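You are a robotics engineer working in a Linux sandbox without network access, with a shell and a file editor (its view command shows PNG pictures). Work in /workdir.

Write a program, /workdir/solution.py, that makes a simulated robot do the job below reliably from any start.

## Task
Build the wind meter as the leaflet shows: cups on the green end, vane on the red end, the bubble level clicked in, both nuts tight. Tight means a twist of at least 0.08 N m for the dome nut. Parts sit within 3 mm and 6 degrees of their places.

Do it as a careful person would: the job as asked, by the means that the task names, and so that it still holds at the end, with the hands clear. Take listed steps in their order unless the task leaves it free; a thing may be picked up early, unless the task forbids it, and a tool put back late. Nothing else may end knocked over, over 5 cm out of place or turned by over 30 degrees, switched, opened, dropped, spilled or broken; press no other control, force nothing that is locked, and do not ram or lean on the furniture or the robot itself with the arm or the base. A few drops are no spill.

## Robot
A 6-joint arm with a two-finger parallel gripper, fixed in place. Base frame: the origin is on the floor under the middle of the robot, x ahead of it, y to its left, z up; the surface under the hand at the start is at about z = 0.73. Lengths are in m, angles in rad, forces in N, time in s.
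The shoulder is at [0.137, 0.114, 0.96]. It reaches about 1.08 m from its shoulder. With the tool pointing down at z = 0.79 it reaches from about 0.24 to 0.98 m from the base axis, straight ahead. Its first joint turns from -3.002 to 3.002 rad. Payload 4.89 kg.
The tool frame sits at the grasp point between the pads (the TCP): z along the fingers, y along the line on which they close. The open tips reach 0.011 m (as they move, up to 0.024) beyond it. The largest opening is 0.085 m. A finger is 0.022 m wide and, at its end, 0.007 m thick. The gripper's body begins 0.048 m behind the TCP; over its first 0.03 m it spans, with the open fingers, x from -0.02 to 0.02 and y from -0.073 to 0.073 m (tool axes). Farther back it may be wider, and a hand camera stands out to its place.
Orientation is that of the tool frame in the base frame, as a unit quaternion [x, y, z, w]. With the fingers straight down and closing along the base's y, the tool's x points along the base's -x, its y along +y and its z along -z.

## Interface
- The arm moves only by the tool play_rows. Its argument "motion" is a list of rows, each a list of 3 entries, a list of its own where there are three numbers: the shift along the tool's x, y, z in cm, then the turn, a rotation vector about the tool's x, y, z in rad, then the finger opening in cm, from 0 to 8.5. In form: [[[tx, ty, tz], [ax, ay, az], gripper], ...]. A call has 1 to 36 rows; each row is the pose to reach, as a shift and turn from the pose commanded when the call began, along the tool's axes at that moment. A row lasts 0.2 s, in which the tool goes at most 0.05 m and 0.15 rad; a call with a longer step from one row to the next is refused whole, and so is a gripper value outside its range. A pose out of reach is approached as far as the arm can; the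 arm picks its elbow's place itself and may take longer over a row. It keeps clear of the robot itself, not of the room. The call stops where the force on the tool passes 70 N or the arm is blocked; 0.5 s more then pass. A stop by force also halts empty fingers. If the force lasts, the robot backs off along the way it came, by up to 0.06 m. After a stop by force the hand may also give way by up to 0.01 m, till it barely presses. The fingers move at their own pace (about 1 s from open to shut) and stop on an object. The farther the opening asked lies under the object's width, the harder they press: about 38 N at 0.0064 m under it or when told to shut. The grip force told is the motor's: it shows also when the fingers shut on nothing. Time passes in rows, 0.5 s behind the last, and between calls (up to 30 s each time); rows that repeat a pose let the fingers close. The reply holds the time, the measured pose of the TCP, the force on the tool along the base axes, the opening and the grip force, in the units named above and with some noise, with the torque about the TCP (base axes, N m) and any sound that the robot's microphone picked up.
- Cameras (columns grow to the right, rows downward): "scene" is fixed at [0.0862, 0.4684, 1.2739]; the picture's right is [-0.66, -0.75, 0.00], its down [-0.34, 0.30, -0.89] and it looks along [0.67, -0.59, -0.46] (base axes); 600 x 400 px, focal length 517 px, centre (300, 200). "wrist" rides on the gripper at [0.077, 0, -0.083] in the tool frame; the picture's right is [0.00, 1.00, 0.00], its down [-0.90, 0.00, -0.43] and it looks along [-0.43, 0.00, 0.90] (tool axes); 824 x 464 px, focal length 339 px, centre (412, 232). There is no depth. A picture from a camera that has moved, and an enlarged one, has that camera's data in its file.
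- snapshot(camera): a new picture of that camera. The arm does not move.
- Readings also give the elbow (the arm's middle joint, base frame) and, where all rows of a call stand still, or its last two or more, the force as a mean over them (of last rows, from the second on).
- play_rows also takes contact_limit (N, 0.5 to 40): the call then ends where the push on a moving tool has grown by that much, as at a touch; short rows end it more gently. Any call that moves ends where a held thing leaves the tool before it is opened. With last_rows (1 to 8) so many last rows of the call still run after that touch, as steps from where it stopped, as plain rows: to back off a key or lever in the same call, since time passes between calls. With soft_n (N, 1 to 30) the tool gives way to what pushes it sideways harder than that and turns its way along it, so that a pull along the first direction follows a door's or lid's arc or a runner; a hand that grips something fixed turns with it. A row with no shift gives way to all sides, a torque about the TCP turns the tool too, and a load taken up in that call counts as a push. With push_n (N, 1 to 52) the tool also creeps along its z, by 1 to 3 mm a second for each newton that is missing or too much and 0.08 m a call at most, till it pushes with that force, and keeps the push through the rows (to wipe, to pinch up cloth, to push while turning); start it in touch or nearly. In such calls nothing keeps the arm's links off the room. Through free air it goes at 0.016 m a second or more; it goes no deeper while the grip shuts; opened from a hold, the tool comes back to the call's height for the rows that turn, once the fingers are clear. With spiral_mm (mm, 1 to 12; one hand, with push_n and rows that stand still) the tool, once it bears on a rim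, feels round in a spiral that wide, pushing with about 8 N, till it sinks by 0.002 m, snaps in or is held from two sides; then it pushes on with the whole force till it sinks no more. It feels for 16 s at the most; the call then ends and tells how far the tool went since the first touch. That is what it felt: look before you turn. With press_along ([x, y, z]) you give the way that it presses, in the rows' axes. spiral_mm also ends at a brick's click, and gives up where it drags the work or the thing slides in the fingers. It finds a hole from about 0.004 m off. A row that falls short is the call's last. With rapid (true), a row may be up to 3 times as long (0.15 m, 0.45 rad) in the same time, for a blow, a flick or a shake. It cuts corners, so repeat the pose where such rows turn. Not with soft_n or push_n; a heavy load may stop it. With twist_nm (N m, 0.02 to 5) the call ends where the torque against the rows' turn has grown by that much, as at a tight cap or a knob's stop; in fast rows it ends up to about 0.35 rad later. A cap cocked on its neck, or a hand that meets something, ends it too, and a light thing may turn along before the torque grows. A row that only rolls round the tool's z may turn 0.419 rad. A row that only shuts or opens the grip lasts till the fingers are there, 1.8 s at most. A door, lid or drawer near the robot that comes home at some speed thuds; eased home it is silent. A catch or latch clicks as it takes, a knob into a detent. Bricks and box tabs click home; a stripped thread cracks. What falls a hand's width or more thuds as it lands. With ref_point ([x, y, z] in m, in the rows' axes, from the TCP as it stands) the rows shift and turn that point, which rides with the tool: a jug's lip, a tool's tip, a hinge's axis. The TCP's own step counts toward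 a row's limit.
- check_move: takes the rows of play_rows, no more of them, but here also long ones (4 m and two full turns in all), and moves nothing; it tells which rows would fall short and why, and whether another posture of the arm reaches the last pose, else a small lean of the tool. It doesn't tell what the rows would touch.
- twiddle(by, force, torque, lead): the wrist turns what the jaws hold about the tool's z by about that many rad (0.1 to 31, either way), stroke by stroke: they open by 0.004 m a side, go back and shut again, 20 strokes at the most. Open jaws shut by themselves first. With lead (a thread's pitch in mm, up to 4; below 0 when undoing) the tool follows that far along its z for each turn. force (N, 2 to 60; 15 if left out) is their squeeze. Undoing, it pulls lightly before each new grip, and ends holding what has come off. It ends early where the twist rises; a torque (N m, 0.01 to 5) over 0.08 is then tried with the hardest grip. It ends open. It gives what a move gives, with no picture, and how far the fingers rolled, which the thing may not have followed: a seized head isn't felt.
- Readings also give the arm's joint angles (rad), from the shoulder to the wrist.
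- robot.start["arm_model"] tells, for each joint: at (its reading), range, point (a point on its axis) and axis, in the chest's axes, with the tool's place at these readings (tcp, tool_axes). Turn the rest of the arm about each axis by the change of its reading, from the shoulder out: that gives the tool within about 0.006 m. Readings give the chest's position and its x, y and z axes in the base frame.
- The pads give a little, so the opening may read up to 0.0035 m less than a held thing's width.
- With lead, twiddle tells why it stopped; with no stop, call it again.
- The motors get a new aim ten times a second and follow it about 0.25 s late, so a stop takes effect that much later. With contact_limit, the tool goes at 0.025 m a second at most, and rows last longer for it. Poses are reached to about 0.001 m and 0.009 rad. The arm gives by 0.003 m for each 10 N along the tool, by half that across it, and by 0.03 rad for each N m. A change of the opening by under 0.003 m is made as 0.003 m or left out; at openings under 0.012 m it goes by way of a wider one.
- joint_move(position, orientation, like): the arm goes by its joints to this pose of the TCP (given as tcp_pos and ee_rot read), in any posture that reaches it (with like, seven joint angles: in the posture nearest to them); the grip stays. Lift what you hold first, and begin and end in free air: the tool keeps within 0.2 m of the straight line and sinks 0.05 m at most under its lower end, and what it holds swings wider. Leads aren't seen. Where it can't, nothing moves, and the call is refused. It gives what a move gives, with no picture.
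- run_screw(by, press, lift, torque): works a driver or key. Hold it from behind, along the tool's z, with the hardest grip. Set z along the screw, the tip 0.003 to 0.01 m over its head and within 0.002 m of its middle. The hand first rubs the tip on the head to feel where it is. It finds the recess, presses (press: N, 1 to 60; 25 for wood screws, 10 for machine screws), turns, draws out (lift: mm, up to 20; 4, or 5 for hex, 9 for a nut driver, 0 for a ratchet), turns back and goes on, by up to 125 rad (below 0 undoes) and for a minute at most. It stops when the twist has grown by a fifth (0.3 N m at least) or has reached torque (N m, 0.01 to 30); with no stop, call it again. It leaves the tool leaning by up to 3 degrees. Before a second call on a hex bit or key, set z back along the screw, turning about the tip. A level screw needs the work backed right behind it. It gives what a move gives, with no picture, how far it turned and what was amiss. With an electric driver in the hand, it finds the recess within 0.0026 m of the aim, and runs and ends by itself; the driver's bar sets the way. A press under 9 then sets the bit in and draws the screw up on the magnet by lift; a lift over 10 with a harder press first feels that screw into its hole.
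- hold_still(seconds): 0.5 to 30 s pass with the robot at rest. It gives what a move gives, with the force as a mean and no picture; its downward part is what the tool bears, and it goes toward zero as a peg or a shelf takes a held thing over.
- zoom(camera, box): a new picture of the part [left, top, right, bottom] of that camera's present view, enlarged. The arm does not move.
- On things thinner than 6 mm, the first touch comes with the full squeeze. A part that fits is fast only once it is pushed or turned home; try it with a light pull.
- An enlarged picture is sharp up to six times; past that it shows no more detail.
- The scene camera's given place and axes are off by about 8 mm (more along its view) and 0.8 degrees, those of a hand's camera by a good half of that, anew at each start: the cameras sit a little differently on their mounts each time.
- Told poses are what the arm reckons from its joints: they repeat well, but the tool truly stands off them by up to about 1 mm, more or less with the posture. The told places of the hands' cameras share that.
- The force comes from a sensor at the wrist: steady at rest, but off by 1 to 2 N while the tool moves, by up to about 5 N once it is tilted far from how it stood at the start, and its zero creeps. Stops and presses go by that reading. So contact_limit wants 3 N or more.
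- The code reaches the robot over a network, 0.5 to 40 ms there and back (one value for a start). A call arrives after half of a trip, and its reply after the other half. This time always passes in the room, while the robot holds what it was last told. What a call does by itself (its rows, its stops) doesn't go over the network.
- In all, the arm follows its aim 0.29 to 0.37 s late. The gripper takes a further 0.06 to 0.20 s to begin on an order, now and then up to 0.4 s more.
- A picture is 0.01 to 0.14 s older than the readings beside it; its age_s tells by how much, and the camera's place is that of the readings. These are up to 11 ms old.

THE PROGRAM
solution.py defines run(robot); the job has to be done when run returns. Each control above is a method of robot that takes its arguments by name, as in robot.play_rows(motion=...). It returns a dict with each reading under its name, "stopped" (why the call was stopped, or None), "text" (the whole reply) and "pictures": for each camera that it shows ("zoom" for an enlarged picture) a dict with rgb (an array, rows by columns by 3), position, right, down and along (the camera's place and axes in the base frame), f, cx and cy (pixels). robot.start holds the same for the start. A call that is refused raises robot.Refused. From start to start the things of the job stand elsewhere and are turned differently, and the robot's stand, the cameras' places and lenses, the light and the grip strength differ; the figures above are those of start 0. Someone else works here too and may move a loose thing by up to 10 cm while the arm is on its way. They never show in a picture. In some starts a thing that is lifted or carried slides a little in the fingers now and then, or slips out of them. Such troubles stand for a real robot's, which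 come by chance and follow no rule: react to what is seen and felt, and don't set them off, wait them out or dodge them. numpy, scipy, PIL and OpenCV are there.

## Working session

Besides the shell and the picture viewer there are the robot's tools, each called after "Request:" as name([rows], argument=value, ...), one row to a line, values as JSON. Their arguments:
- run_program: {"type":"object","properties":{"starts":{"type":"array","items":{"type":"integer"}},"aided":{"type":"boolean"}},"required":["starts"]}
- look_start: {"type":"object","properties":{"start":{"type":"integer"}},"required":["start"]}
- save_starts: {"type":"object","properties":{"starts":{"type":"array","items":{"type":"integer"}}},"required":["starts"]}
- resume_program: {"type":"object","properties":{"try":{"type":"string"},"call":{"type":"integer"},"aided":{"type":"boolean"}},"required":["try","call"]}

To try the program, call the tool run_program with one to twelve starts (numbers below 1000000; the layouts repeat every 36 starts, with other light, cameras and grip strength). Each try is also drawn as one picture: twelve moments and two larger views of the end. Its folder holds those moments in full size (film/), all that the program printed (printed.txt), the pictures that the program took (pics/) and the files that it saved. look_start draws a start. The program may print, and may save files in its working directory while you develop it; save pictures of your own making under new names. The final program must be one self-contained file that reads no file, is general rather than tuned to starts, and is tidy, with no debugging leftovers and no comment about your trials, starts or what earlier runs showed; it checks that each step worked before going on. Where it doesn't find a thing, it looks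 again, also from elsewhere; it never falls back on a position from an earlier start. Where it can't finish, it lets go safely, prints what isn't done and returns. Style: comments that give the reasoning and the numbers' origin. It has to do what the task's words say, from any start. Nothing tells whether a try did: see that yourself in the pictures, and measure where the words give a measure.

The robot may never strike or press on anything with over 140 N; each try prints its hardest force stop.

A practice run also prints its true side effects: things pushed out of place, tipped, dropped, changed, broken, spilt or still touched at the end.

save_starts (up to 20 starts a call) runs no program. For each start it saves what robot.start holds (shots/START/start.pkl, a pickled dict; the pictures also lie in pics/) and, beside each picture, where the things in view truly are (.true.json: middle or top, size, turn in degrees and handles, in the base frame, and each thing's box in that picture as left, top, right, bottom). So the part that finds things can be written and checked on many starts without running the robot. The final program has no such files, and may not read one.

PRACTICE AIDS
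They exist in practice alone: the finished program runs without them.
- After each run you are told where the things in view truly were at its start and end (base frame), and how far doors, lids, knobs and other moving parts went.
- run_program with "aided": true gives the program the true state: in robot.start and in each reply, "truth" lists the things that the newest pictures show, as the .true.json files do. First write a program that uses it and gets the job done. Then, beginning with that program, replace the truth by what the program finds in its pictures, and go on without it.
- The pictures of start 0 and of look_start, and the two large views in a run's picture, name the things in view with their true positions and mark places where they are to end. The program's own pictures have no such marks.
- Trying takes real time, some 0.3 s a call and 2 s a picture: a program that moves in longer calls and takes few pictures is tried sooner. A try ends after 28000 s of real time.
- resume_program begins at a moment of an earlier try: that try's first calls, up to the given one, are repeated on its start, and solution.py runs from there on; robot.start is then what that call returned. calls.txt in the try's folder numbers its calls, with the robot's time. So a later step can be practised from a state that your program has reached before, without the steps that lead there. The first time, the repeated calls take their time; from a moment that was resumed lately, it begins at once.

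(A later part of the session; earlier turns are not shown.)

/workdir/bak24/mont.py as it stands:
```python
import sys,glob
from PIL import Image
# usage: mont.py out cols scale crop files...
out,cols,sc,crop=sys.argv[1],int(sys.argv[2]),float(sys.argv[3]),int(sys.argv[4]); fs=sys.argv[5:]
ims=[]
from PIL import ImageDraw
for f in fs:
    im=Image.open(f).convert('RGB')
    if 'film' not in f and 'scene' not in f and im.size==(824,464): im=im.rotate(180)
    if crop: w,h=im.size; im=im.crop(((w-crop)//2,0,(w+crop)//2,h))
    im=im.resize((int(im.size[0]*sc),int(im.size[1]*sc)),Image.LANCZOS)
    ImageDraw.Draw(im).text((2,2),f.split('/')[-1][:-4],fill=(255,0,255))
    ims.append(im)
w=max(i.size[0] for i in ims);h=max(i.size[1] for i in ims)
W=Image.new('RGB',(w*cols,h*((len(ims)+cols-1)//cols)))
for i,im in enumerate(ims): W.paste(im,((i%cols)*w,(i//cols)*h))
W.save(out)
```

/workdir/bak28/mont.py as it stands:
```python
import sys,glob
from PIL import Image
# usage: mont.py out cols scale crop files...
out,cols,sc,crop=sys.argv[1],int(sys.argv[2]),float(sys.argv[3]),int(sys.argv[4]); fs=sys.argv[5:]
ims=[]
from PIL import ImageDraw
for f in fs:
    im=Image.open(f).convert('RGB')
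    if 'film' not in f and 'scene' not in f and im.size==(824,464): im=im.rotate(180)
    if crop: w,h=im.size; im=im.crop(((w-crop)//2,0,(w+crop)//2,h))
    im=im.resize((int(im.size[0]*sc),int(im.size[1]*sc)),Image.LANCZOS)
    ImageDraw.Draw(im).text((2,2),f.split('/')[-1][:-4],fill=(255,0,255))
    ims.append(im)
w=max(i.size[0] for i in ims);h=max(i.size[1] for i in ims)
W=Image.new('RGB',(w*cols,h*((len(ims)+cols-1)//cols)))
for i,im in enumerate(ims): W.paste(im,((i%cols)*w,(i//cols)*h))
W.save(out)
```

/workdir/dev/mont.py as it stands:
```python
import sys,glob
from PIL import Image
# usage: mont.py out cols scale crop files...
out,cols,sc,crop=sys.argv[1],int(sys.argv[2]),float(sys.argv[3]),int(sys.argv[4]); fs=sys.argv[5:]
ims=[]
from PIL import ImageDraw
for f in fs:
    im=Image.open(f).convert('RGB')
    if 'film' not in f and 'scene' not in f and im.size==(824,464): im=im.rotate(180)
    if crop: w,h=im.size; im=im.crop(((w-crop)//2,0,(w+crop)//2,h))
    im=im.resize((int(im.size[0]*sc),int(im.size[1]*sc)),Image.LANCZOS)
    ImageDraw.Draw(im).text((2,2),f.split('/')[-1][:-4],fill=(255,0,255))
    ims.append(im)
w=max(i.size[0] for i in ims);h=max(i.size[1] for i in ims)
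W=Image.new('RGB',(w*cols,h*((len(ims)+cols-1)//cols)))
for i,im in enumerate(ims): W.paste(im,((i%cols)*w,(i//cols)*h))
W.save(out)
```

```bash
cd /workdir/dev && cat lg.sh; ls /workdir; ls /workdir/runs 2>/dev/null | tail -8; cat d_dev.py e7.py
```

```text
#!/bin/bash
# compact log: lg.sh run
head -3000 /workdir/runs/$1/log.txt | sed -E 's/stops so far: [0-9]+, the hardest at [0-9]+ N( \| )?//; s/\(the readings are from after.*//; s/np.float64//g; s/ +/ /g; s/\[ /[/g; s/ \]/]/g; s/-0\. /0 /g; s/\. / /g' | grep -vE '^ \[[0-9]+ [a-z_]+\] $' | grep -v '^ tile' | cut -c1-${2:-220}
__pycache__
bak24
bak28
dev
pics
runs
shots
solution.py
start0
029_start1
029_start16
029_start4
029_start7
030_start10
030_start4
030_start7
030_start9


# ---- development harness ----
import pickle, time, os, re, traceback
np.set_printoptions(precision=2, suppress=True, linewidth=200)
def show(T): return np.r_[T[:3,3]*1e3,Rotation.from_matrix(T[:3,:3]).as_euler('ZYX',degrees=True)].round(1)
class Cap(BaseException): pass
MAXCALLS=1500; MAXWALL=4500; T0=time.monotonic()
class Spy:
    def __init__(s,r): s._r=r; s.start=r.start; s.Refused=r.Refused; s.n=0; s.clock=0
    def __getattr__(s,k):
        f=getattr(s._r,k)
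        def g(**kw):
            if s.n>MAXCALLS or time.monotonic()-T0>MAXWALL: print('CAP REACHED'); raise Cap()
            s.n+=1; r=f(**kw); s.clock=r.get('clock',s.clock)
            extra=[l for l in r['text'].split('\n') if l.strip() and not re.match(r'\s*(clock|tcp_pos|ee_rot|ft_|grip_w|grasp_f|joint angles|elbow|chest|mean force|zoom|picture|joints allow)',l)]
            extra=[l for l in extra if not l.startswith('stops so far')]
            if extra and k!='zoom' and VERBOSE: print('      [%d %s]'%(s.n,k),re.sub('the force on the tool changed.*?tool got','CONTACT',' | '.join(extra))[:300])
            return r
        return g
VERBOSE=True
_print=print; LOG=[]
def print(*a,**k):
    if not LOG: LOG.append(open('log.txt','w'))
    _print(*a,file=LOG[0],flush=True)
    if str(a[0]).startswith('Trouble'):
        TROUBLES[0]+=1
        if TROUBLES[0]>=MAXTROUBLE: raise Cap()
TROUBLES=[0]; MAXTROUBLE=99
TILES=[0]
def tile(label,views,shape,place,size=330):
    TILES[0]+=1; print('      tile',TILES[0],label)
    for i,v in enumerate(views):
        im=(255*(v.rgb/255.)**.65).astype(np.uint8); uv=v.project(apply(place,v.outline(shape,place,400)[0]))
        a=v.project(apply(place,shape.skin)); lo,hi=np.maximum(a.min(0),0),np.minimum(a.max(0),v.size); c=(lo+hi)/2; k=size/((hi-lo).max()*1.25+10)
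        M=np.array([[-k,0,size/2+k*c[0]],[0,-k,size/2+k*c[1]]]); im=cv2.warpAffine(im,M,(size,size),flags=cv2.INTER_CUBIC)
        for x,y in np.round(uv@M[:,:2].T+M[:,2]).astype(int):
            if 0<=x<size and 0<=y<size: im[y,x]=(255,0,255)
        cv2.putText(im,'%d %s'%(TILES[0],label),(2,12),0,.42,(255,255,0)); cv2.imwrite('t%03d_%d.jpg'%(TILES[0],i),im[...,::-1],[1,93])

def dump_held(job,v,kind):
    pickle.dump(dict(png=cv2.imencode('.png',v.rgb)[1],told=v.told,camera=v.camera,hand=v.hand,opening=v.opening,focal=v.focal,centre=v.centre,
        name=job.held.shape.name,place=job.held.place,down=job.down,kind=kind),open('held_%04d.pkl'%job.arm.robot.n,'wb'))
def save_state(job):
    """pickles the job without reference to its classes"""
    seen={}
    def enc(o):
        if isinstance(o,Shape): return ('#shape',o.name)
        if isinstance(o,Spy): return ('#robot',)
        if isinstance(o,list) and o and isinstance(o[0],View): return []
        if type(o).__name__ in globals() and type(o) is globals()[type(o).__name__] and hasattr(o,'__dict__'):
            if id(o) in seen: return ('#ref',id(o))
            seen[id(o)]=1; return ('#obj',id(o),type(o).__name__,{k:enc(v) for k,v in o.__dict__.items() if not callable(v) or isinstance(v,Spy)})
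        if isinstance(o,list): return [enc(v) for v in o]
        if isinstance(o,tuple): return ('#tuple',[enc(v) for v in o])
        if isinstance(o,dict): return ('#dict',[(enc(k),enc(v)) for k,v in o.items()])
        return o
    pickle.dump(enc(job),open('state_%d.pkl'%job.arm.robot.n,'wb'))
def load_state(f,spy):
    seen={}; shapes={v.name:v for v in list(globals().values()) if isinstance(v,Shape)}
    def dec(o):
        if isinstance(o,list): return [dec(v) for v in o]
        if isinstance(o,tuple):
            if o[0]=='#shape': return shapes[o[1]]
            if o[0]=='#robot': return spy
            if o[0]=='#ref': return seen[o[1]]
            if o[0]=='#tuple': return tuple(dec(v) for v in o[1])
            if o[0]=='#dict': return {dec(k):dec(v) for k,v in o[1]}
            x=seen[o[1]]=object.__new__(globals()[o[2]])
            for k,v in o[3].items(): setattr(x,k,dec(v))
            return x
        return o
    spy.n=int(re.findall(r'state_(\d+)',f)[0]); return dec(pickle.load(open(f,'rb')))
def resume_state(spy,pattern):
    import glob
    best=None
    for f in glob.glob('/workdir/runs/'+pattern):
        job=load_state(f,spy); d=length(job.arm.place[:3,3]-spy.start['tcp_pos'])
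        if best is None or d<best[0]: best=(d,f)
    print('resumed',best); job=load_state(best[1],spy); Thing.score=1.0
    fresh=object.__new__(Job); Bench.__init__,old=(lambda *a:None),Bench.__init__; Job.__init__(fresh,spy); Bench.__init__=old
    for e,f in zip(job.ends,fresh.ends): e.heights=f.heights
    for o,f in [(job,fresh)]+list(zip(job.ends,fresh.ends)):
        for k,v in f.__dict__.items():
            if k not in o.__dict__: setattr(o,k,v)
    for k in ('refuted','first_views','astray'): job.__dict__.setdefault(k,[])
    return job

def run(robot):
    spy=Spy(robot)
    if RESUME: job=resume_state(spy,RESUME)
    else: job=Job(spy); job.k=0
    steps=job.steps()
    try:
        while job.k<min(len(steps),LAST):
            print('##',job.k,steps[job.k][0],'call',spy.n,'t',spy.clock,'wall',round(time.monotonic()-T0)); job.arm.told=''; save_state(job)
            job.attempt(*steps[job.k][1:]); job.k+=1
        print('## done call',spy.n,'t',spy.clock); job.arm.told=''; save_state(job)
        job.look_at([job.cross_arm]+job.fitted,job.cross_arm.points,job.over(job.green),50*DEG,distance=.3)
    except Trouble as e: print('GAVE UP',e); _print('GAVE UP',job.k,e)
    except Cap: _print('CAP'); return
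    except Exception: print(traceback.format_exc()); _print('CRASH'); return
    try: job.withdraw()
    except Exception: print(traceback.format_exc())
LAST=20; MAXTROUBLE=12; MAXWALL=4800
RESUME=None
```

```bash
cd /workdir/dev && ./lg.sh 030_start9 200 | grep -vE '^ (push|eased|drawn|rub) ' | sed -n '95,330p'
```

```text
 tip 0.95 [295.4 -716.4 850.8] moved [0.07 -0.25 0.1]
 in hand 0.66 [0 0 0.1 0 0 -0.] 0.66 [0 0 0.1 0 -0.1 -0.] 14.3
 [297 play_rows] stopped in row 7: CONTACT
 lowered [-0.1 0 -0.9 0.2 0 -0.] [0.1 -0.1 0.3]
 stroke False 6.000000000000001 [-0.04 0.06 4.23]
 stroke False 6.000000000000001 [0.58 -0.04 -0.17]
 stroke True 0.0 [0.88 0.16 -5.07]
 tip 0.99 [298.3 -715.2 850.9] moved [0.65 0.27 0.03]
 bearing 0.78 [0 0 0.9 0 0 0.]
## 9 put the cup hub on call 362 t 585.6 wall 1090
 tip 0.89 [461.7 -553.5 873.2] moved [-0.56 4.44 0.02]
 in hand 0.58 [0 0 -0.2 0 0 0.] 0.59 [-0.1 0 -0.2 0 -0.1 0.] 14.0
 [370 play_rows] stopped in row 9: CONTACT
 lowered [0.2 0.1 0.1 0.1 0.2 0.1] [0 0 0.7]
## 10 put the vane hub on call 372 t 601.5 wall 1106
 seen vane hub 0.63 [361 -512 737.3 -118.3 -0.1 -0.] moved [-0.7 -0.5 1.1 -0.7 0 0.]
 grip 9.9 [0 0 25.2 -135 0 -180.] 0
 took 41.6 [0.71 -0.09 0.74] [0 -0.2 0.1 -0.2 0.1 0.2]
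 gripped 0.6 [0.2 -0.4 0 -0.3 0 -0.]
 tip 0.98 [298.2 -715.3 850.9] moved [-0.05 -0.1 0.03]
 in hand 0.56 [0 -0.1 -0.9 0 0.2 -0.] 0.56 [0 -0.1 -1 0 0.4 -0.] 41.1
 [388 play_rows] stopped in row 4: CONTACT
 lowered [-0.3 -0.6 31.7 0.2 -0.2 -0.4] [0.2 0.8 0.4]
 [390 play_rows] stopped in row 5: CONTACT
 lowered [-0.3 0.8 32.8 0.2 -0.2 -0.4] [0.1 0.1 0.6]
 [392 play_rows] stopped in row 5: CONTACT
 lowered [1.1 -0.5 32.6 0.2 -0.2 -0.4] [0.4 0.1 0.5]
 [394 play_rows] stopped in row 12: CONTACT
 lowered [-0.1 -0.5 22.7 0.2 -0.2 -0.4] [0.7 0.2 1.]
 [396 play_rows] stopped in row 4: CONTACT
 lowered [-0.6 -0.3 18.8 0.2 -0.2 -0.4] [0.5 0 0.7]
 [400 play_rows] stopped in row 5: CONTACT
 lowered [-0.4 -0.5 1.6 0.2 -0.3 -0.1] [0.2 0.1 1.3]
## 11 plug the first cup in call 402 t 648.4 wall 1162
 seen wind cup 0.63 [552 -505.2 764.5 44.2 1.2 1.9] moved [0.1 -0.2 0.5 0 -7.4 4.3]
 grip 6.1 [16 0 21.9 180 0 180.] 12
 took 6.0 [0.32 0.16 0.19] [-0.1 0.1 0.4 0.1 0 -0.1]
 rotor 0.73 [461.5 -554 841.3 -101.9 0 -0.] moved [0.5 -0.2 -0.7 -6.5 0 -0.]
 in hand 0.73 [0 0.1 0 0 0 -0.] 0.72 [0 0.1 -0.1 0 1.2 -0.] 6.0
 [420 play_rows] stopped in row 20: CONTACT
 lowered [0.3 -0.2 -0.6 0.3 -0.1 -0.1] [0.3 -0.1 1.1]
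 seen wind cup 0.66 [458.4 -566.6 861.1 -101.8 6 1.9] moved [-0.4 -0.3 0.1 0.2 6 1.9]
 sits [-0.4 -0.4 0.1 0 6 1.9]
## 12 plug the second cup in call 426 t 694.1 wall 1206
 seen wind cup 0.77 [508.9 -460.6 764.5 44 0.5 4.3] moved [0.2 0.9 2.1 0.6 -2 0.6]
 grip 5.6 [16 0 21.9 180 0 180.] 12
 took 6.0 [0.3 -0.03 0.78] [-0.1 0.9 0.4 -0.2 0.1 -0.1]
 rotor 0.57 [461.3 -553.4 843.5 -102.1 0 0.] moved [-0.5 -0.2 1.4 -0.3 0 0.]
 in hand 0.48 [0 0.2 0.1 0 0 0.] 0.59 [0.3 0.2 -3.7 0 -13 0.] 6.0
 [444 play_rows] stopped in row 20: CONTACT
 lowered [0.3 -0.1 -0.2 0.1 0.4 -0.] [0 -0.2 1.1]
 seen wind cup 0.77 [475.1 -549.8 861.8 17.1 4.3 2.] moved [0.8 -0.8 0.8 -0.9 4.3 2.]
 sits [0.8 -0.5 0.8 0 4.3 2.]
## 13 plug the third cup in call 450 t 738.2 wall 1259
 seen wind cup 0.7 [686.7 -497.5 742.7 153.9 -12.1 116.3] moved [-0.5 -0.4 -4 2.1 -2.7 -7.2]
 grip -2.7 [31.8 23.6 0 156 0 -90.] 6
 turned -90.0 0.0421 [0.07 -0.58 0.63] None ['ft_torque: [-0.03, 0.02, 0.0]', 'ft_torque: [0.0, 0.0, 0.0]']
 seen wind cup 0.83 [686.5 -497.5 742.5 153.9 -12.2 116.] moved [0.1 -0.2 0 0 0.1 -0.3]
 took 6.0 [-0.65 0.83 1.1] [-0.7 -0.4 -0.2 -0.2 -0.2 -0.]
 rotor 0.61 [461.6 -552.7 842.2 166.2 0 -0.1] moved [-0.1 -0.8 0.1 -0.9 0 -0.1]
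 in hand 0.25 [0 0.1 0 0 0 -0.] 0.3 [0 0.1 -0.6 0 -0.9 -0.] 6.0
 [481 play_rows] stopped in row 9: CONTACT
 lowered [-0.1 -0.6 11.1 -0.1 0.2 -0.1] [-0.8 0.7 2.2]
 [483 play_rows] stopped in row 6: CONTACT
 lowered [0.1 -0.8 11.1 0 0.1 -0.] [-1.4 1.5 2.]
 [485 play_rows] stopped in row 5: CONTACT
 lowered [-0.5 0 10.9 -0.1 0.2 -0.1] [-1.2 1.3 2.1]
 [487 play_rows] stopped in row 5: CONTACT
 lowered [0.5 0.5 11 -0.1 0.2 -0.1] [-1.2 1.6 2.1]
 [489 play_rows] stopped in row 5: CONTACT
 lowered [-1.1 -1.2 10.8 -0.1 0.2 -0.1] [-1.6 1.7 2.4]
 [491 play_rows] stopped in row 5: CONTACT
 lowered [1.3 -0.6 11 0 0.1 -0.] [-1.4 1.5 1.7]
 [493 play_rows] stopped in row 5: CONTACT
 lowered [-1.3 -0.8 10.8 0 0.1 -0.] [-1 1.2 1.6]
 [495 play_rows] stopped in row 5: CONTACT
 lowered [0.2 0.7 11 -0.1 0.2 -0.1] [-1.1 1.1 1.9]
 [497 play_rows] stopped in row 6: CONTACT
 lowered [-0.2 -1.5 10.7 -0.1 0.2 -0.1] [-1.5 1.1 1.8]
 [499 play_rows] stopped in row 6: CONTACT
 lowered [1.3 -1.7 10.7 -0.1 0.3 -0.2] [-1.2 1.4 1.4]
 [508 play_rows] stopped in row 5: CONTACT
 lowered [-1.8 0.8 11.1 0 0.2 -0.] [-1 1.5 1.4]
 [510 play_rows] stopped in row 6: CONTACT
 lowered [1.3 0.6 10.7 0 0.2 -0.] [-1.7 1.2 2.]
Trouble: the wind cup does not go into its place
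 again 4 of 4 []
 rotor 0.61 [461.6 -553.4 842.2 163.4 0 -0.] moved [-0.2 0.6 0.1 -2.8 0 -0.]
 in hand 0.21 [0 0 0 0 0 -0.] 0.23 [0 0 1.2 0 2.5 0.] 6.0
 [540 play_rows] stopped in row 10: CONTACT
 lowered [0.3 -0.2 10.8 0 0.5 -0.1] [-0.9 1.8 1.3]
 [549 play_rows] stopped in row 6: CONTACT
 lowered [0.7 -1.2 10.6 0 0.3 0.2] [-0.9 1.2 2.2]
 [558 play_rows] stopped in row 6: CONTACT
 lowered [-0.6 -0.1 10.9 0.1 0.4 -0.1] [-1.1 1.1 1.4]
 [560 play_rows] stopped in row 6: CONTACT
 lowered [0.6 -0.1 10.5 0.1 0.2 0.1] [-0.7 1 1.7]
 [569 play_rows] stopped in row 6: CONTACT
 lowered [0.1 -0.9 10.9 0.1 0.4 -0.1] [-0.7 1.5 1.5]
 [571 play_rows] stopped in row 6: CONTACT
 lowered [1.4 -0.6 10.6 0.1 0.2 0.2] [-1.1 1.6 2.]
 [573 play_rows] stopped in row 6: CONTACT
 lowered [-1.5 -0.8 10.7 0.1 0.2 0.2] [-1 1.4 2.4]
 [575 play_rows] stopped in row 5: CONTACT
 lowered [0.1 0.5 11.1 0.1 0.2 0.2] [-1.3 1.2 2.]
 [577 play_rows] stopped in row 7: CONTACT
 lowered [0.2 -1.3 10.8 0.1 0.3 -0.1] [-0.8 1.5 1.4]
 [579 play_rows] stopped in row 6: CONTACT
 lowered [1.8 -1.7 10.4 0.1 0.4 -0.1] [-0.9 1 0.9]
 [588 play_rows] stopped in row 6: CONTACT
 lowered [-1.3 0.6 11 0 0.2 -0.] [-1.2 1.8 1.5]
 [590 play_rows] stopped in row 6: CONTACT
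 lowered [1.8 0.7 10.7 0 0.2 -0.] [-1.4 1.4 1.9]
Trouble: the wind cup does not go into its place
 [595 play_rows] out of reach, approached as far as the arm can: row 25 (row 25: the arm would meet the robot's body; short by 0.008 m and 0.087 rad)
 [596 play_rows] out of reach, approached as far as the arm can: row 1 (row 1: the arm would meet the robot's body; short by 0.007 m and 0.07 rad)
 [597 play_rows] out of reach, approached as far as the arm can: row 1 (row 1: the arm would meet the robot's body; short by 0.013 m and 0.122 rad)
 [598 play_rows] out of reach, approached as far as the arm can: row 1 (row 1: the arm would meet the robot's body; short by 0.013 m and 0.122 rad)
 [600 play_rows] out of reach, approached as far as the arm can: row 1 (row 1: the arm would meet the robot's body; short by 0.012 m and 0.122 rad)
 again 4 of 4 []
 [612 play_rows] heard: thud | stopped in row 20: the held thing left the tool; the commanded pose is now the measured one
Trouble: the part slipped out of the fingers
 again 5 of 5 []
 seen wind cup 0.68 [510.3 -329.1 742.3 -51.2 -12.1 89.7] moved [0.5 3 0.8 2.8 0.1 0.1]
 grip 5.1 [27 21 0 168 0 -90.] 12
 took 6.0 [0.18 -0.25 0.73] [-0.2 0.2 -0.3 -0.1 0 0.1]
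 rotor 0.55 [461.6 -553.5 842.4 155.9 0 -0.] moved [0 0.1 0.3 -7.6 0 -0.]
 in hand 0.8 [0 0.3 -0.1 0 0 -0.] 0.81 [0 0.3 0 0 0.3 0.] 6.0
 [645 play_rows] stopped in row 20: CONTACT
 lowered [0.4 -0.4 -1 0 0 -0.2] [-1.2 1.2 1.9]
 seen wind cup 0.76 [473.6 -545.9 861.4 35.9 3.7 1.1] moved [0.8 -0.9 0.3 0 3.7 1.1]
 sits [0.8 -0.9 0.3 0 3.7 1.1]
## 14 plug the tail in call 654 t 1192.3 wall 2059
 seen vane tail 0.65 [217.3 -777.1 763.8 -135.7 -0.1 -0.2] moved [0 0.5 -0.7 -0.1 -0.1 -0.2]
 grip 5.7 [16 0 21.9 180 0 180.] 12
 took 6.0 [0.33 -0.63 1.12] [-0.9 -1.5 -1.5 -0.1 -0.2 0.4]
 rotor 0.57 [298.1 -715.3 820.7 -131 0 -0.] moved [0.1 0 0.9 4.3 0 -0.]
 in hand 0.56 [0 0 -0.4 0 0 -0.] 0.57 [0 0 -0.5 0 0.8 -0.] 6.0
 [674 play_rows] stopped in row 20: CONTACT
 lowered [0.2 0.3 0.1 0.1 -0.1 0.] [0.6 -0.4 1.3]
 seen vane tail 0.55 [307.5 -704.5 838.8 50 5.2 2.7] moved [0.9 0.1 0 1 5.2 2.7]
 sits [0.9 -0.1 0 0 5.2 2.7]
## 15 plug the pointer in call 680 t 1245.5 wall 2121
 seen vane pointer 0.66 [269 -830.2 763.1 -135.6 -0.7 0.1] moved [-0.4 -0.3 -1.4 0 -0.7 0.1]
 grip 6.3 [13 0 21.9 180 0 180.] 12
 took 6.0 [-0.15 0.36 0.64] [0.7 -0.1 -0.2 -0.3 -0.2 -0.1]
 rotor 0.63 [298 -715.2 820.7 -130.1 0 -0.] moved [0 -0.2 0.9 -0.1 0 -0.]
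 in hand 0.77 [0 0.1 0.2 0 0 -0.] 0.87 [0 0.1 -0.3 0 4 -0.] 6.0
 [698 play_rows] stopped in row 20: CONTACT
 lowered [0.4 -0.3 -1 0.2 0 0.] [-0.1 0.3 1.7]
 seen vane pointer 0.69 [289.4 -725.5 839.5 -130.4 3 5.9] moved [0 0.1 0.7 -0.4 3 5.9]
 sits [0 0.2 0.7 0 3 5.9]
## 16 turn the cups as drawn call 704 t 1283.8 wall 2168
 rotor 0.43 [462.3 -553.6 842 155.9 0 0.] moved [-0.7 -0.1 -0.1 0 0 0.]
 off north -51.4
 turned -51.410560185201966 0.0421 [0.21 0.06 0.62] None ['ft_torque: [-0.12, 0.03, 0.02]', 'ft_torque: [-0.01, -0.01, -0.02]']
 rotor 0.55 [462.1 -553.5 841.9 104 0 -0.] moved [0.2 0.1 -0.2 -0.3 0 -0.]
 off north 0.6
## 17 turn the vane as drawn call 719 t 1313.2 wall 2199
 rotor 0.48 [298.4 -714.9 819.7 -130.4 0 0.] moved [-0.5 0.1 -0.1 0 0 0.]
 off north -5.0
 turned -5.006000377441339 0.0421 [-0.01 0.02 3.82] None ['ft_torque: [-0.03, 0.04, -0.01]', 'ft_torque: [-0.01, -0.03, 0.0]']
 rotor 0.48 [298.5 -714.7 819.9 -135.7 0 0.] moved [-0.2 -0.1 0.1 -0.2 0 0.]
 off north 0.2
## 18 screw the green end's nut tight call 734 t 1342.3 wall 2234
 seen dome nut 0.85 [236.1 -545.9 737.1 -45.7 0 -0.] moved [-0.3 -0.4 -0.9 0 0 -0.]
 grip 9.5 [0 0 26.5 135 0 180.] 8
 took 22.9 [-0.13 0.08 1.02] [0.2 -0.6 -0.4 -0.2 0.2 0.3]
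 gripped 0.8 [-0.3 -0.5 -0.1 0 0 0.]
 [745 play_rows] heard: thud | stopped in row 5: the held thing left the tool; the commanded pose is now the measured one
Trouble: the part slipped out of the fingers
 again 1 of 2 []
 seen dome nut 0.78 [333.4 -415.2 737.5 -45.7 0 0.] moved [0.2 -0.1 -0.4 0 0 -0.]
 grip 9.5 [0 0 26.5 150 0 -180.] 7
 took 23.9 [-0.06 -0.39 1.09] [0.3 -0.6 0.1 -0.3 0 0.]
 gripped 0.77 [0 -0.7 -0.1 0 0 0.]
 tip 0.97 [461.8 -553.7 873.2] moved [-0.26 -0.15 0.06]
 in hand 0.89 [0 0 0.1 0 0 0.] 0.85 [0 0 0.4 0 -3.6 -0.] 23.9
 [773 play_rows] stopped in row 9: CONTACT
 nut touch [-0.4 0.8 7.4 0.1 -0.1 0.3]
 [775 twiddle] fingers rolled: 18.5 | strokes: 7
 [776 twiddle] fingers rolled: 15.708 | strokes: 6
 [777 twiddle] fingers rolled: 3.403 | strokes: 4 | stopped: the twist at the wrist rose to the torque asked for
 rotor 0.5 [461.8 -552.3 842 103.8 0 0.] moved [1.4 -0.2 -0.2 -0.2 0 0.]
 nut 0.81 37.6 the twist at the wrist rose to the torque asked for [0.2 -0.7 0.5 0 0 0.]
## 19 screw the red end's nut tight call 783 t 1584.2 wall 2669
Trouble: there is no place to look at the dome nut from
 again 0 of 1 []
Trouble: there is no place to look at the dome nut from
 [820 play_rows] out of reach, approached as far as the arm can: row 7 (row 7: the arm would meet the robot's body; short by 0.009 m and 0.0 rad)
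 [821 play_rows] out of reach, approached as far as the arm can: row 1 (row 1: the arm would meet the robot's body; short by 0.034 m and 0.017 rad)
 [822 play_rows] out of reach, approached as far as the arm can: row 1 (row 1: the arm would meet the robot's body; short by 0.034 m and 0.017 rad)
 again 0 of 1 []
Trouble: there is no place to look at the dome nut from
 again 0 of 1 []
 hunt dome nut 0.18 [135.5 -1056.2] 0.36 [137.4 -1056.1 737.4 -41 77.7 3.9]
Trouble: there is no place to look at the dome nut from
 again 0 of 1 []
 hunt dome nut 0.17 [137 -1054.8] 0.36 [137.5 -1056.1 737.3 -41 78 3.8]
Trouble: there is no place to look at the dome nut from
 again 0 of 1 []
 hunt dome nut 0.13 [137 -1054.8] 0.36 [145.4 -1063.9 745.4 -48.3 58.5 177.3]
Trouble: there is no place to look at the dome nut from
GAVE UP there is no place to look at the dome nut from
```

```bash
cd /workdir/runs/030_start9 && ls | grep -v '^t[0-9]' | grep -v held_ | head -50; sed -n '740,750p' calls.txt | cut -c1-900; ls pics | tail -50 | head -20; cat printed.txt | tail -30
```

```text
calls.txt
film
film.png
log.txt
pics
printed.txt
solution.py
state_0.pkl
state_108.pkl
state_131.pkl
state_154.pkl
state_249.pkl
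state_29.pkl
state_362.pkl
state_372.pkl
state_402.pkl
state_426.pkl
state_450.pkl
state_61.pkl
state_654.pkl
state_680.pkl
state_704.pkl
state_719.pkl
state_734.pkl
state_783.pkl
state_84.pkl
740 1350.8 s play_rows
741 1352.7 s play_rows
742 1355.0 s play_rows
743 1355.0 s zoom
744 1356.6 s play_rows
745 1359.0 s play_rows
746 1361.6 s play_rows
747 1361.6 s zoom
748 1364.4 s play_rows
749 1364.5 s zoom
750 1367.4 s play_rows
939_zoom.json
939_zoom.png
941_zoom.json
941_zoom.png
943_zoom.json
943_zoom.png
945_zoom.json
945_zoom.png
947_zoom.json
947_zoom.png
949_zoom.json
949_zoom.png
951_zoom.json
951_zoom.png
953_zoom.json
953_zoom.png
955_zoom.json
955_zoom.png
958_zoom.json
958_zoom.png
GAVE UP 19 there is no place to look at the dome nut from
```

View /workdir/runs/030_start9/film.png

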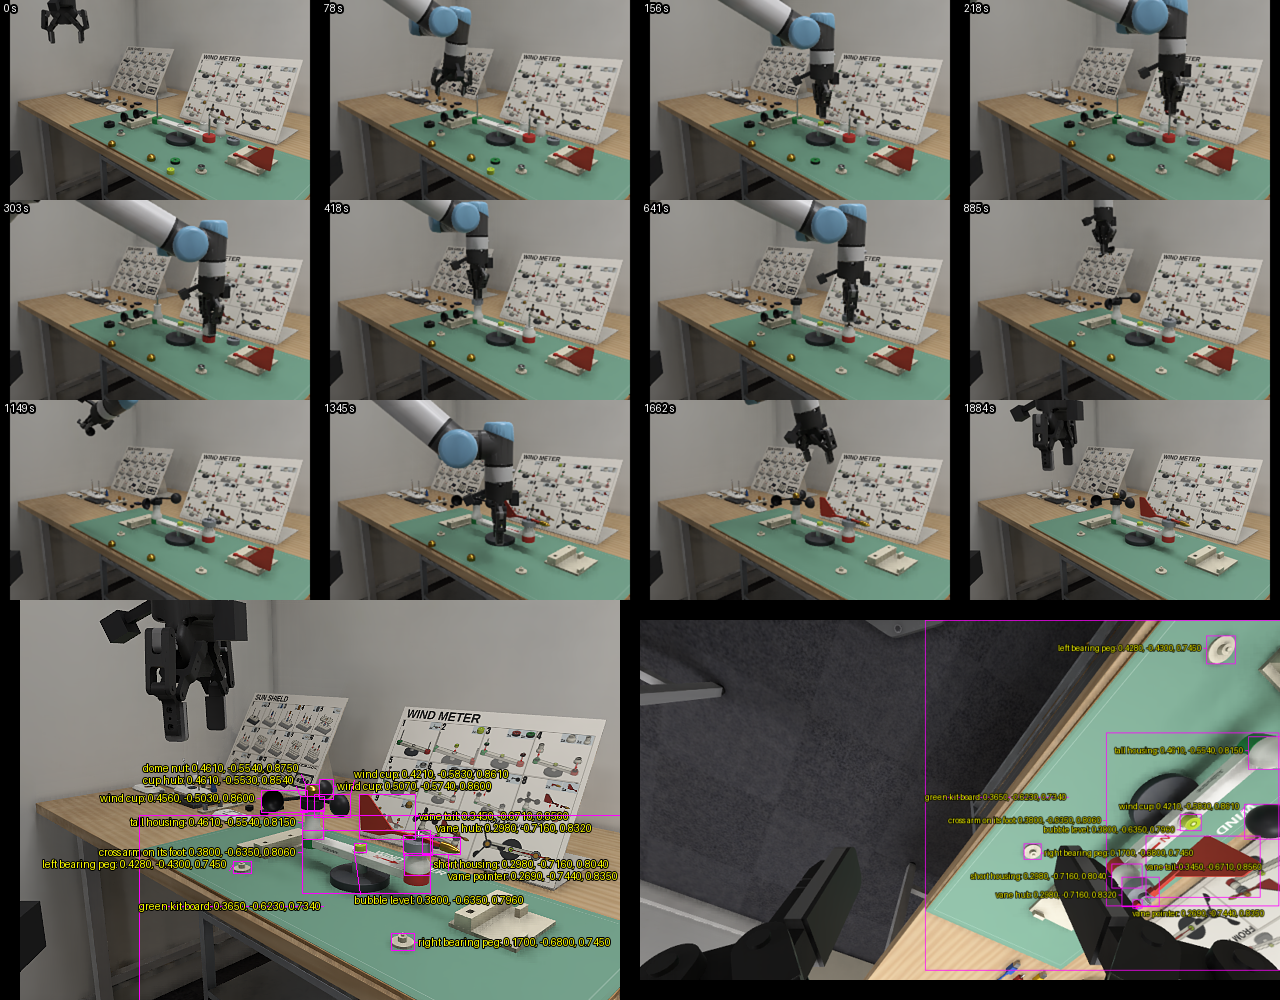

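```bash
cd /workdir/dev && cat st.py t15.py; cat p5_find.py | sed -n 1,140p
```

```text
"""load a pickled job state offline"""
exec(open('/workdir/dev/tl.py').read())
import re,builtins
src=open('/workdir/dev/d_dev.py').read()
class Spy: pass
exec(src[src.index('def load_state'):src.index('def resume_state')])
def state(f):
    return load_state('/workdir/runs/'+f,Spy())
def tile(*a,**k): pass
np.set_printoptions(precision=2, suppress=True, linewidth=200)
"""offline smoke test of the planning: perfect robot, stubbed vision"""
exec(open('/workdir/dev/tl.py').read())
import re,traceback,builtins
VERB='-v' in sys.argv
def print(*a,**k):
    if VERB or str(a[0]).startswith(('==','Trouble','   bring','   turned','!!','   lay','   drag [')): builtins.print(*[x for x in a],**k)
def tile(*a,**k): pass
def dump_held(*a): pass
def locate(views,shape,place,*a,**k): return place,.9
def fit(views,shape,place,*a,**k): return place,.9
search=fit
def rate_places(views,shape,places,*a,**k):
    r=np.zeros(len(places)); r[len(places)//2 if shape is not NUT else 7]=1; return r
class Fake:
    class Refused(Exception): pass
    def __init__(s,n):
        s.start=start_of(n); s.P=pose(Rotation.from_quat(s.start['ee_rot']).as_matrix(),s.start['tcp_pos']); s.flip=False; s.w=.085; s.cmd=.085; s.n=0; s.t=0; s.pics=0
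        s.mount=inverse(s.P)@told_camera(s.start['pictures']['wrist']); s.j=np.array(s.start['joint angles']); s.tw=0
    def reply(s,**k):
        s.n+=1
        return dict(dict(tcp_pos=s.P[:3,3].copy(),ee_rot=Rotation.from_matrix(s.P[:3,:3]).as_quat(),ft_force=[0,0,0],grip_width=s.w,text='snap',stopped=None),**{'joint angles':s.j},**k)
    def setp(s,P):
        s.P=P; j=s.arm.solve(P,s.flip)
        if j is None: print('!! out of reach',show(P),s.flip)
        else:
            if np.abs(j-s.j[s.arm.real]).max()>1 and not s.jump: print('!! joint jump',j,s.j[s.arm.real])
            s.j=s.j.copy(); s.j[s.arm.real]=j
        s.jump=False
    jump=False
    def play_rows(s,motion,**k):
        P0=s.P; last=SAME; assert len(motion)<=36
        for t,a,g in motion:
            M=pose(turn(a)[:3,:3],np.array(t)/100); d=inverse(last)@M; last=M
            assert length(d[:3,3])<=.05 and length(turn_vector(d))<=.15,show(d); assert 0<=g<=8.5
            s.setp(P0@M); s.t+=.2
        g/=100; s.t+=.6
        if abs(g-s.cmd)>1e-6:
            s.w=max(g+.007,.006)-(.001 if g==0 else 0) if g<s.cmd and length(last[:3,3])<1e-6 else g; s.cmd=g
        return s.reply()
    def zoom(s,camera,box):
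        C=s.P@s.mount; s.pics+=1; s.n+=1
        return dict(pictures=dict(zoom=dict(rgb=np.zeros((20,30,3),np.uint8),position=C[:3,3],right=C[:3,0],down=C[:3,1],along=C[:3,2],f=339,cx=15,cy=10)))
    def joint_move(s,position,orientation,like):
        s.flip=like[s.arm.real[4]]<0; s.jump=True; s.setp(pose(Rotation.from_quat(orientation).as_matrix(),position)); return s.reply()
    def twiddle(s,**k):
        s.tw+=1; s.w=s.cmd=.032; return s.reply(**{'fingers rolled':19,'stopped':None if s.tw%2 else 'twist'})
for n in [int(a) for a in sys.argv[1:] if a[0]!='-']:
    rb=Fake(n); job=Job(rb); rb.arm=job.arm; cor,job.mat,things=pickle.load(open(f'/tmp/k{n}.pkl','rb'))
    job.things=[Thing(SH[a],b) for a,b in things]
    job.things += [Thing(BEARING_STAND, raised(t.place, -ORIGIN_HEIGHT[BEARING])) for t in job.all(BEARING)]
    for t in job.things:
        if t.shape in PEGGED and job.holders(t): t.place=shift([*t.place[:2,3],.7645])@turn(heading(t.place[:3,0])*Z)
    for end in job.ends: end.tip = apply(job.cross_arm.place @ end.offset, end.top * Z)
    job.survey_again=lambda s=0: job.overview(s)
    def drag(part,job=job):
        Hands.drag_clear(job,part); part.place=shift((job.arm.place[:3,3]-apply(part.place,BOWL))*(1,1,0))@part.place
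    job.drag_clear=drag
    job.lower=lambda seat,*a,job=job: job.arm.move(job.hand_for(seat))
    def bh(end,job=job,st={}):
        Job.bearing_height(job,end); st[id(end)]=st.get(id(end),0)+1; return [.036,.003,0][min(st[id(end)],3)-1]
    job.bearing_height=bh
    job.overview(); t0=time.time(); print('==',n,[round(np.degrees(np.arctan2(t.place[2,1],t.place[2,2]))) for t in job.all(CUP)])
    try:
        for st in job.steps()[1:]:
            t1=time.time(); job.attempt(*st[1:]); print('#',st[0],rb.n,round(rb.t),round(time.time()-t1,1))
            if time.time()-t1>15: print('!! slow',st[0],round(time.time()-t1))
        job.withdraw()
    except Exception: print('!!',st[0],traceback.format_exc()[-700:])
    print('== calls',rb.n,'pics',rb.pics,'t',round(rb.t),'cpu',round(time.time()-t0))
# ----------------------------------------------------------------------------------------
# Finding things: colours propose places, edges confirm them
# ----------------------------------------------------------------------------------------

# Pictures are scaled until the mat reads MAT_COLOUR, which takes out light and colour cast.
# A colour is then the logarithm of red/green, blue/green and green, each with its spread.
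MAT_COLOUR = np.array([100, 145, 115])
COLOURS = {
    "white": ((-0.07, -0.11, 5.35), (0.12, 0.12, 0.28)),
    "cream": ((-0.05, -0.17, 5.3), (0.12, 0.09, 0.35)),
    "pale": ((-0.06, -0.13, 5.0), (0.14, 0.14, 0.7)),
    "neutral": ((-0.06, -0.1, 4.8), (0.16, 0.16, 2.0)),
    "grey": ((-0.10, -0.05, 5.03), (0.1, 0.1, 0.22)),
    "slate": ((-0.09, -0.04, 4.4), (0.12, 0.12, 0.4)),
    "black": ((-0.07, -0.05, 3.9), (0.25, 0.25, 0.55)),
    "green": ((-0.62, -0.47, 4.97), (0.45, 0.19, 0.5)),
    "red": ((0.65, -0.12, 4.5), (0.45, 0.2, 0.6)),
    "gold": ((0.12, -1.0, 4.6), (0.22, 0.4, 0.6)),
    "lime": ((-0.14, -0.75, 5.38), (0.15, 0.4, 0.3)),
}


def patch(x_from, x_to, y_half, y_middle=0):
    x, y = np.meshgrid(np.arange(x_from, x_to + 0.1), np.arange(-y_half, y_half + 0.1) + y_middle)
    return np.c_[x.ravel(), y.ravel()]


def ring(inner, outer, x=0, y=0):
    points = patch(-outer, outer, outer)
    return points[(length(points) >= inner) & (length(points) <= outer)] + (x, y)


def border(x_from, x_to, y_half):
    """A band 3 to 9 mm outside a rectangle."""
    points = patch(x_from - 9, x_to + 9, y_half + 9)
    return points[(points[:, 0] < x_from - 3) | (points[:, 0] > x_to + 3) | (np.abs(points[:, 1]) > y_half + 3)]


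def disc_marks(colour, height, radius, inner=4):
    return [(1, colour, height, ring(inner, radius - 1)), (-0.6, colour, height, ring(radius + 3, radius + 8))]


def rack_marks(depth, half):
    return [(0.5, "cream", 23, patch(-11, 11, half - 2)), (0.5, "cream", 5, patch(20, depth - 2, half - 2)),
            (-1, "cream", 5, border(-21, depth, half))]


def cup_marks(bowl, height):
    """A cup from above, with its bowl covering the given spots."""
    inside = np.r_[bowl, patch(-59, -18, 2)]
    around = patch(-70, 30, 32)
    gap = cKDTree(inside).query(around)[0]
    return [(0.5, "black", height, bowl), (0.5, "black", height, patch(-59, -22, 2)),
            (-0.8, "black", height, around[(gap > 5) & (gap < 10)])]


DISC = ring(0, 18)
# How each thing looks from above: (weight, colour, height over the mat, spots), in mm.
MARKS = {
    CROSS_ARM: [(0.5, "white", 50, patch(-92, 92, 11)), (-0.4, "white", 50, np.r_[patch(-92, 92, 3, 22), patch(-92, 92, 3, -22)]),
                (0.3, "slate", 13, ring(30, 47)), (0.1, "green", 50, ring(5, 17, -115)),
                (0.1, "red", 50, ring(5, 17, 115)), (0.1, "red", 50, patch(48, 75, 1))],
    CUP_RACK: rack_marks(70, 78),
    VANE_RACK: rack_marks(78, 55),
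    LEAFLET: [(1, "white", -5, patch(1, 9, 205)), (-1, "white", -5, patch(-12, -4, 205)),
              (-0.3, "white", -5, np.r_[patch(0, 8, 8, 226), patch(0, 8, 8, -226)])],
    LEVEL: disc_marks("lime", 12, 10),
    SPEED_SENSOR: disc_marks("green", 8, 13),
    DIRECTION_SENSOR: disc_marks("red", 8, 13),
    TALL_HOUSING: [(1, "white", 50, ring(5, 13)), (-0.4, "white", 50, ring(22, 26)), (-0.3, "white", 47, ring(0, 2))],
    SHORT_HOUSING: [(1, "white", 28, ring(5, 13)), (-0.4, "white", 28, ring(22, 26)), (-0.3, "white", 25, ring(0, 2))],
    BEARING: [(0.5, "neutral", 17, ring(0, 9)), (0.5, "pale", 4, ring(8, 13)), (-0.8, "neutral", 4, ring(19, 24))],
    CUP_HUB: disc_marks("black", 16, 21),
    VANE_HUB: disc_marks("grey", 16, 21),
    NUT: disc_marks("gold", 9, 12, inner=0),
    CUP: cup_marks(DISC, 13),
    POINTER: [(0.5, "red", 28, patch(-3, 24, 2)), (0.5, "gold", 28, patch(28, 50, 4))],
    TAIL: [(0.5, "red", 28, patch(-3, 36, 2)), (0.5, "red", 34, patch(40, 96, 1)),
           (-0.5, "red", 28, np.r_[patch(-3, 30, 2, 11), patch(-3, 30, 2, -11), patch(-16, -10, 6)])],
}
CUP_MARKS = [MARKS[CUP], cup_marks(DISC[DISC[:, 1] < 2], 22), cup_marks(DISC[DISC[:, 1] > -2], 16)]


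def greenish(rgb):
    red, green, blue = np.moveaxis(cv2.GaussianBlur(rgb, (0, 0), 1) + 4.0, -1, 0)
    return (green > 1.08 * red) & (green > 1.04 * blue) & (green > 45)


def find_mat(views):
    """The mat's place, with x pointing away from the robot, or None."""
    points = []
    for view in views:
        mask = cv2.morphologyEx(greenish(view.rgb).astype(np.uint8), cv2.MORPH_OPEN, np.ones((5, 5)))
        _, labels, sizes, _ = cv2.connectedComponentsWithStats(mask)
        if len(sizes) > 1 and sizes[1:, 4].max() > 3000:
            largest = labels == 1 + sizes[1:, 4].argmax()
            points.append(view.on_plane(np.argwhere(largest)[::7, ::-1], MAT_TOP)[:, :2])
    if not points:
        return None
    middle, sides, angle = cv2.minAreaRect(np.concatenate(points).astype(np.float32))
    forward = level_way(angle * DEG + (np.pi / 2 if sides[0] > sides[1] else 0))
    return shift([*middle, MAT_TOP]) @ turn(heading(forward * np.sign(forward[:2] @ middle)) * Z)


class Plan:
    """Views laid onto level planes round a place, as maps of where each colour lies."""

    CELL = 2 * MM

    def __init__(self, views, place, half, mat_colour, covering=()):
        self.views, self.place, self.maps = views, place, {}
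        x, y = np.meshgrid(*(np.arange(-h, h, self.CELL) for h in half))
        self.cells = np.stack([x, y, 0 * x], -1)
        self.features, self.free = [], []
        for view in views:
            logs = np.log(view.rgb * (MAT_COLOUR / mat_colour) + 10).astype(np.float32)
            self.features.append(np.stack([logs[..., 0] - logs[..., 1], logs[..., 2] - logs[..., 1],
                                           np.maximum(logs[..., 1], COLOURS["black"][0][2])], -1))
            pixels = np.stack(np.meshgrid(*(np.linspace(5, n - 6, n // 8) for n in view.size)), -1)
            free = cv2.erode(view.shows(view.on_plane(pixels, MAT_TOP)).astype(np.float32), np.ones((3, 3)))
            covered = np.zeros(view.size[::-1], np.uint8)
            for thing in covering:
                for pixel in np.clip(view.project(thing.points), -99, 9999).astype(int):
                    cv2.circle(covered, pixel, 3, 1, -1)
            self.free.append(cv2.resize(free, view.size) * (1 - covered))

    def map(self, colour, height):
        if (colour, height) not in self.maps:
            points = apply(self.place, self.cells + height * MM * Z)
            middle, width = np.array(COLOURS[colour], np.float32)
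            total, weights = np.zeros(points.shape[:2]), 1e-3
            for view, features, free in zip(self.views, self.features, self.free):
                pixels = view.project(points).astype(np.float32)
                likeness = 1 / (1 + length((features - middle) / width) ** 4)
                # Views from straight above count most: they hide least and smear least.
                weight = cv2.remap(free, pixels, None, cv2.INTER_LINEAR) * unit(view.eye - points)[..., 2] ** 6
                total += weight * cv2.remap(cv2.blur(likeness, (3, 3)), pixels, None, cv2.INTER_LINEAR)
                weights += weight
            self.maps[colour, height] = (total / weights).astype(np.float32)
        return self.maps[colour, height]
```

```bash
cd /workdir/runs && for f in $(ls -d */ | tr -d /); do for g in $f/log.txt $f/printed.txt; do [ -f $g ] && grep -H -c "left the tool" $g | grep -v ':0'; done; done; cd /workdir/dev; for r in 029_start7 030_start7 028_start6; do echo == $r; ./lg.sh $r 170 | grep -vE '^ (push|eased|rub) ' | grep -B4 -A6 "left the tool" | head -60; done; grep -n "tile.*held" ../runs/030_start9/log.txt | sed -n '9,20p'
```

```text
011_start16/log.txt:2
011_start16/printed.txt:1
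012_start0/log.txt:1
016_start0/log.txt:1
017_start0/log.txt:1
017_start17/log.txt:3
017_start8/log.txt:2
020_start8/log.txt:1
022_start0/log.txt:4
022_start3/log.txt:3
022_start6/log.txt:1
022_start8/log.txt:2
023_start8/log.txt:2
030_start7/log.txt:1
030_start9/log.txt:2
== 029_start7
== 030_start7
 drawn [0.23 -0.15 0.02] 0.014
 drawn [0.25 -0.17 -0.01] 0.014
 drawn [0.08 -0.23 -0.18] 0.014
 drawn [0.32 0.02 -0.3] 0.014
 [395 play_rows] stopped in row 3: the held thing left the tool; the commanded pose is now the measured one
Trouble: the part slipped out of the fingers
 again 8 of 9 []
 tip 0.97 [813 -189.4 851.7] moved [-2.32 -0.89 0.06]
 bearing 0.2 [0 0.1 29.9 0 0 -0.]
Trouble: the ball bearing did not stay on its shaft
 again 9 of 10 [('ball bear', (0.31))]
== 028_start6
181:      tile 37 held 0.93
199:      tile 42 held 0.66
265:      tile 46 held 0.58
278:      tile 50 held 0.56
301:      tile 53 held 0.73
315:      tile 57 held 0.48
332:      tile 62 held 0.25
368:      tile 64 held 0.21
434:      tile 67 held 0.80
448:      tile 71 held 0.56
462:      tile 75 held 0.77
503:      tile 86 held 0.89
```

```bash
cd /workdir/runs/030_start9 && python ../../dev/mont.py /tmp/m.png 4 1 0 t057_0.jpg t060_0.jpg t060_1.jpg t061_0.jpg t062_0.jpg t064_0.jpg t067_0.jpg t058_0.jpg 2>&1 | tail -2; sed -n 322,334p log.txt | cut -c1-200; cd /workdir/dev; for r in 011_start16 012_start0 016_start0 017_start17 017_start8 020_start8 022_start6; do echo == $r; ./lg.sh $r 150 | grep -vE '^ (push|eased|rub) ' | grep -B2 -A3 "left the tool" | head -14; done
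```

```text
   seen wind cup 0.7 [ 686.7 -497.5  742.7  153.9  -12.1  116.3] moved [-0.5 -0.4 -4.   2.1 -2.7 -7.2]
      tile 59 seen
   grip -2.7 [ 31.8  23.6   0.  156.    0.  -90. ] 6
   turned -90.0 0.0421 [ 0.07 -0.58  0.63] None ['ft_torque: [-0.03, 0.02, 0.0]', 'ft_torque: [0.0, 0.0, 0.0]']
   seen wind cup 0.83 [ 686.5 -497.5  742.5  153.9  -12.2  116. ] moved [ 0.1 -0.2  0.   0.   0.1 -0.3]
      tile 60 seen
   took 6.0 [-0.65  0.83  1.1 ] [-0.7 -0.4 -0.2 -0.2 -0.2 -0. ]
   rotor 0.61 [ 461.6 -552.7  842.2  166.2    0.    -0.1] moved [-0.1 -0.8  0.1 -0.9  0.  -0.1]
      tile 61 rotor
   in hand 0.25 [ 0.   0.1 -0.  -0.  -0.  -0. ] 0.3 [ 0.   0.1 -0.6 -0.  -0.9 -0. ] 6.0
      tile 62 held 0.25
      [481 play_rows] stopped in row 9: CONTACT
   lowered [-0.1 -0.6 11.1 -0.1  0.2 -0.1] [-0.8  0.7  2.2]
== 011_start16
no pose in zoom
 gripped [0.6 0.6 0.2 0 -0.2 -0.3] bias [0.1 0 -0.3 0 0.1 0.1]
 [155 play_rows] stopped in row 6: the held thing left the tool; the commanded pose is now the measured one
TROUBLE the arm was stopped on its way: stopped in row 6: the held thing left the tool; the commanded pose is now the measured one
== 012_start0
 press [-0.1 0.7 -4.4 0 0.1 -0.] [1.24 1.51 12.5]
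 press [0 0 -6.6 0 0 -0.1] [1.73 1.35 12.23]
 [419 play_rows] stopped in row 1: the held thing left the tool; the commanded pose is now the measured one
 press [-1.1 0.4 -12.5 0 0.1 -0.1] [1.02 -1.02 -0.15]
 press [-1 0.3 -13.8 0 0.1 -0.1] [0.87 -0.78 -0.39]
 press [-0.9 0.3 -14.7 0 0.1 -0.1] [1 -1.06 -0.41]
== 016_start0
 in hand [0.5 -0.5 0 0 0 -0.] 17.9
 end [0.4 -0.7 2.7 -0.1 -0.3 -0.2] [3.61 7.33 21.16]
 [238 play_rows] stopped in row 3: the held thing left the tool; the commanded pose is now the measured one
TROUBLE the part slipped out of the fingers
 again 10 of 10 [('dome nut', (0.43))]
## 5 call 250 t 444.2
== 017_start17
 gripped [0.3 0.9 -0.2 0 0 0.1]
 bias [-0.6 0 0.8 0 0 -0.]
 [43 play_rows] heard: thud | stopped in row 9: the held thing left the tool; the commanded pose is now the measured one
TROUBLE the part slipped out of the fingers
 again 16 of 16 [('dome nut', (0.41))]
## 0 call 55 t 150.5
--
 gripped [0.4 0.3 -0.2 0 0.1 0.]
 bias [-0.3 0.2 0.5 0 0 -0.]
 [542 play_rows] stopped in row 3: the held thing left the tool; the commanded pose is now the measured one
TROUBLE the part slipped out of the fingers
 again 5 of 5 []
## 11 call 554 t 942.8
--
== 017_start8
 end [-0.1 -0.5 4.7 0.2 -0.1 0.1] [1.06 -0.61 -1.49]
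 [211 play_rows] stopped in row 2: the force on the tool passed its limit at 88 N 
 [212 play_rows] stopped in row 3: the held thing left the tool; the commanded pose is now the measured one
 tips short 0.02655016185095138
## 6 call 254 t 446.1
 grip 5.9 [0 0 24.2 150 0 -180.] 12
--
 in hand [-0.1 0.1 0.7 0 -0.1 -0.] 18.8
 end [0.6 0.5 5.5 0.1 -0.1 0.1] [1.79 2.84 1.31]
 [310 play_rows] stopped in row 3: the held thing left the tool; the commanded pose is now the measured one
 tips short -0.002020526072169182
## 7 call 310 t 524.5
 grip 10.0 [0 0 25.2 -150 0 180.] 2
== 020_start8
 [213 play_rows] stopped in row 6: CONTACT
 tips touch 36.650637255001506 0.0096
 [237 play_rows] stopped in row 5: the held thing left the tool; the commanded pose is now the measured one
 tips short ((-0.00024936274499853806), False)
## 6 call 238 t 426.3
 grip 5.9 [0 0 24.2 150 0 -180.] 12
== 022_start6
 [206 play_rows] stopped in row 7: CONTACT
 tips touch 36.1 0.0092
 [229 play_rows] stopped in row 5: the held thing left the tool; the commanded pose is now the measured one
 tip 0.91 [409.8 607.9 874.2] moved [1.54 0.66 0.01]
## 8 press the red end's bearing on call 232 t 453.2 wall 566
 seen ball bearing 0.92 [535.7 317.4 748.4 44.7 0 0.] moved [-0.2 -0.5 -0.6 0 0 0.]
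```

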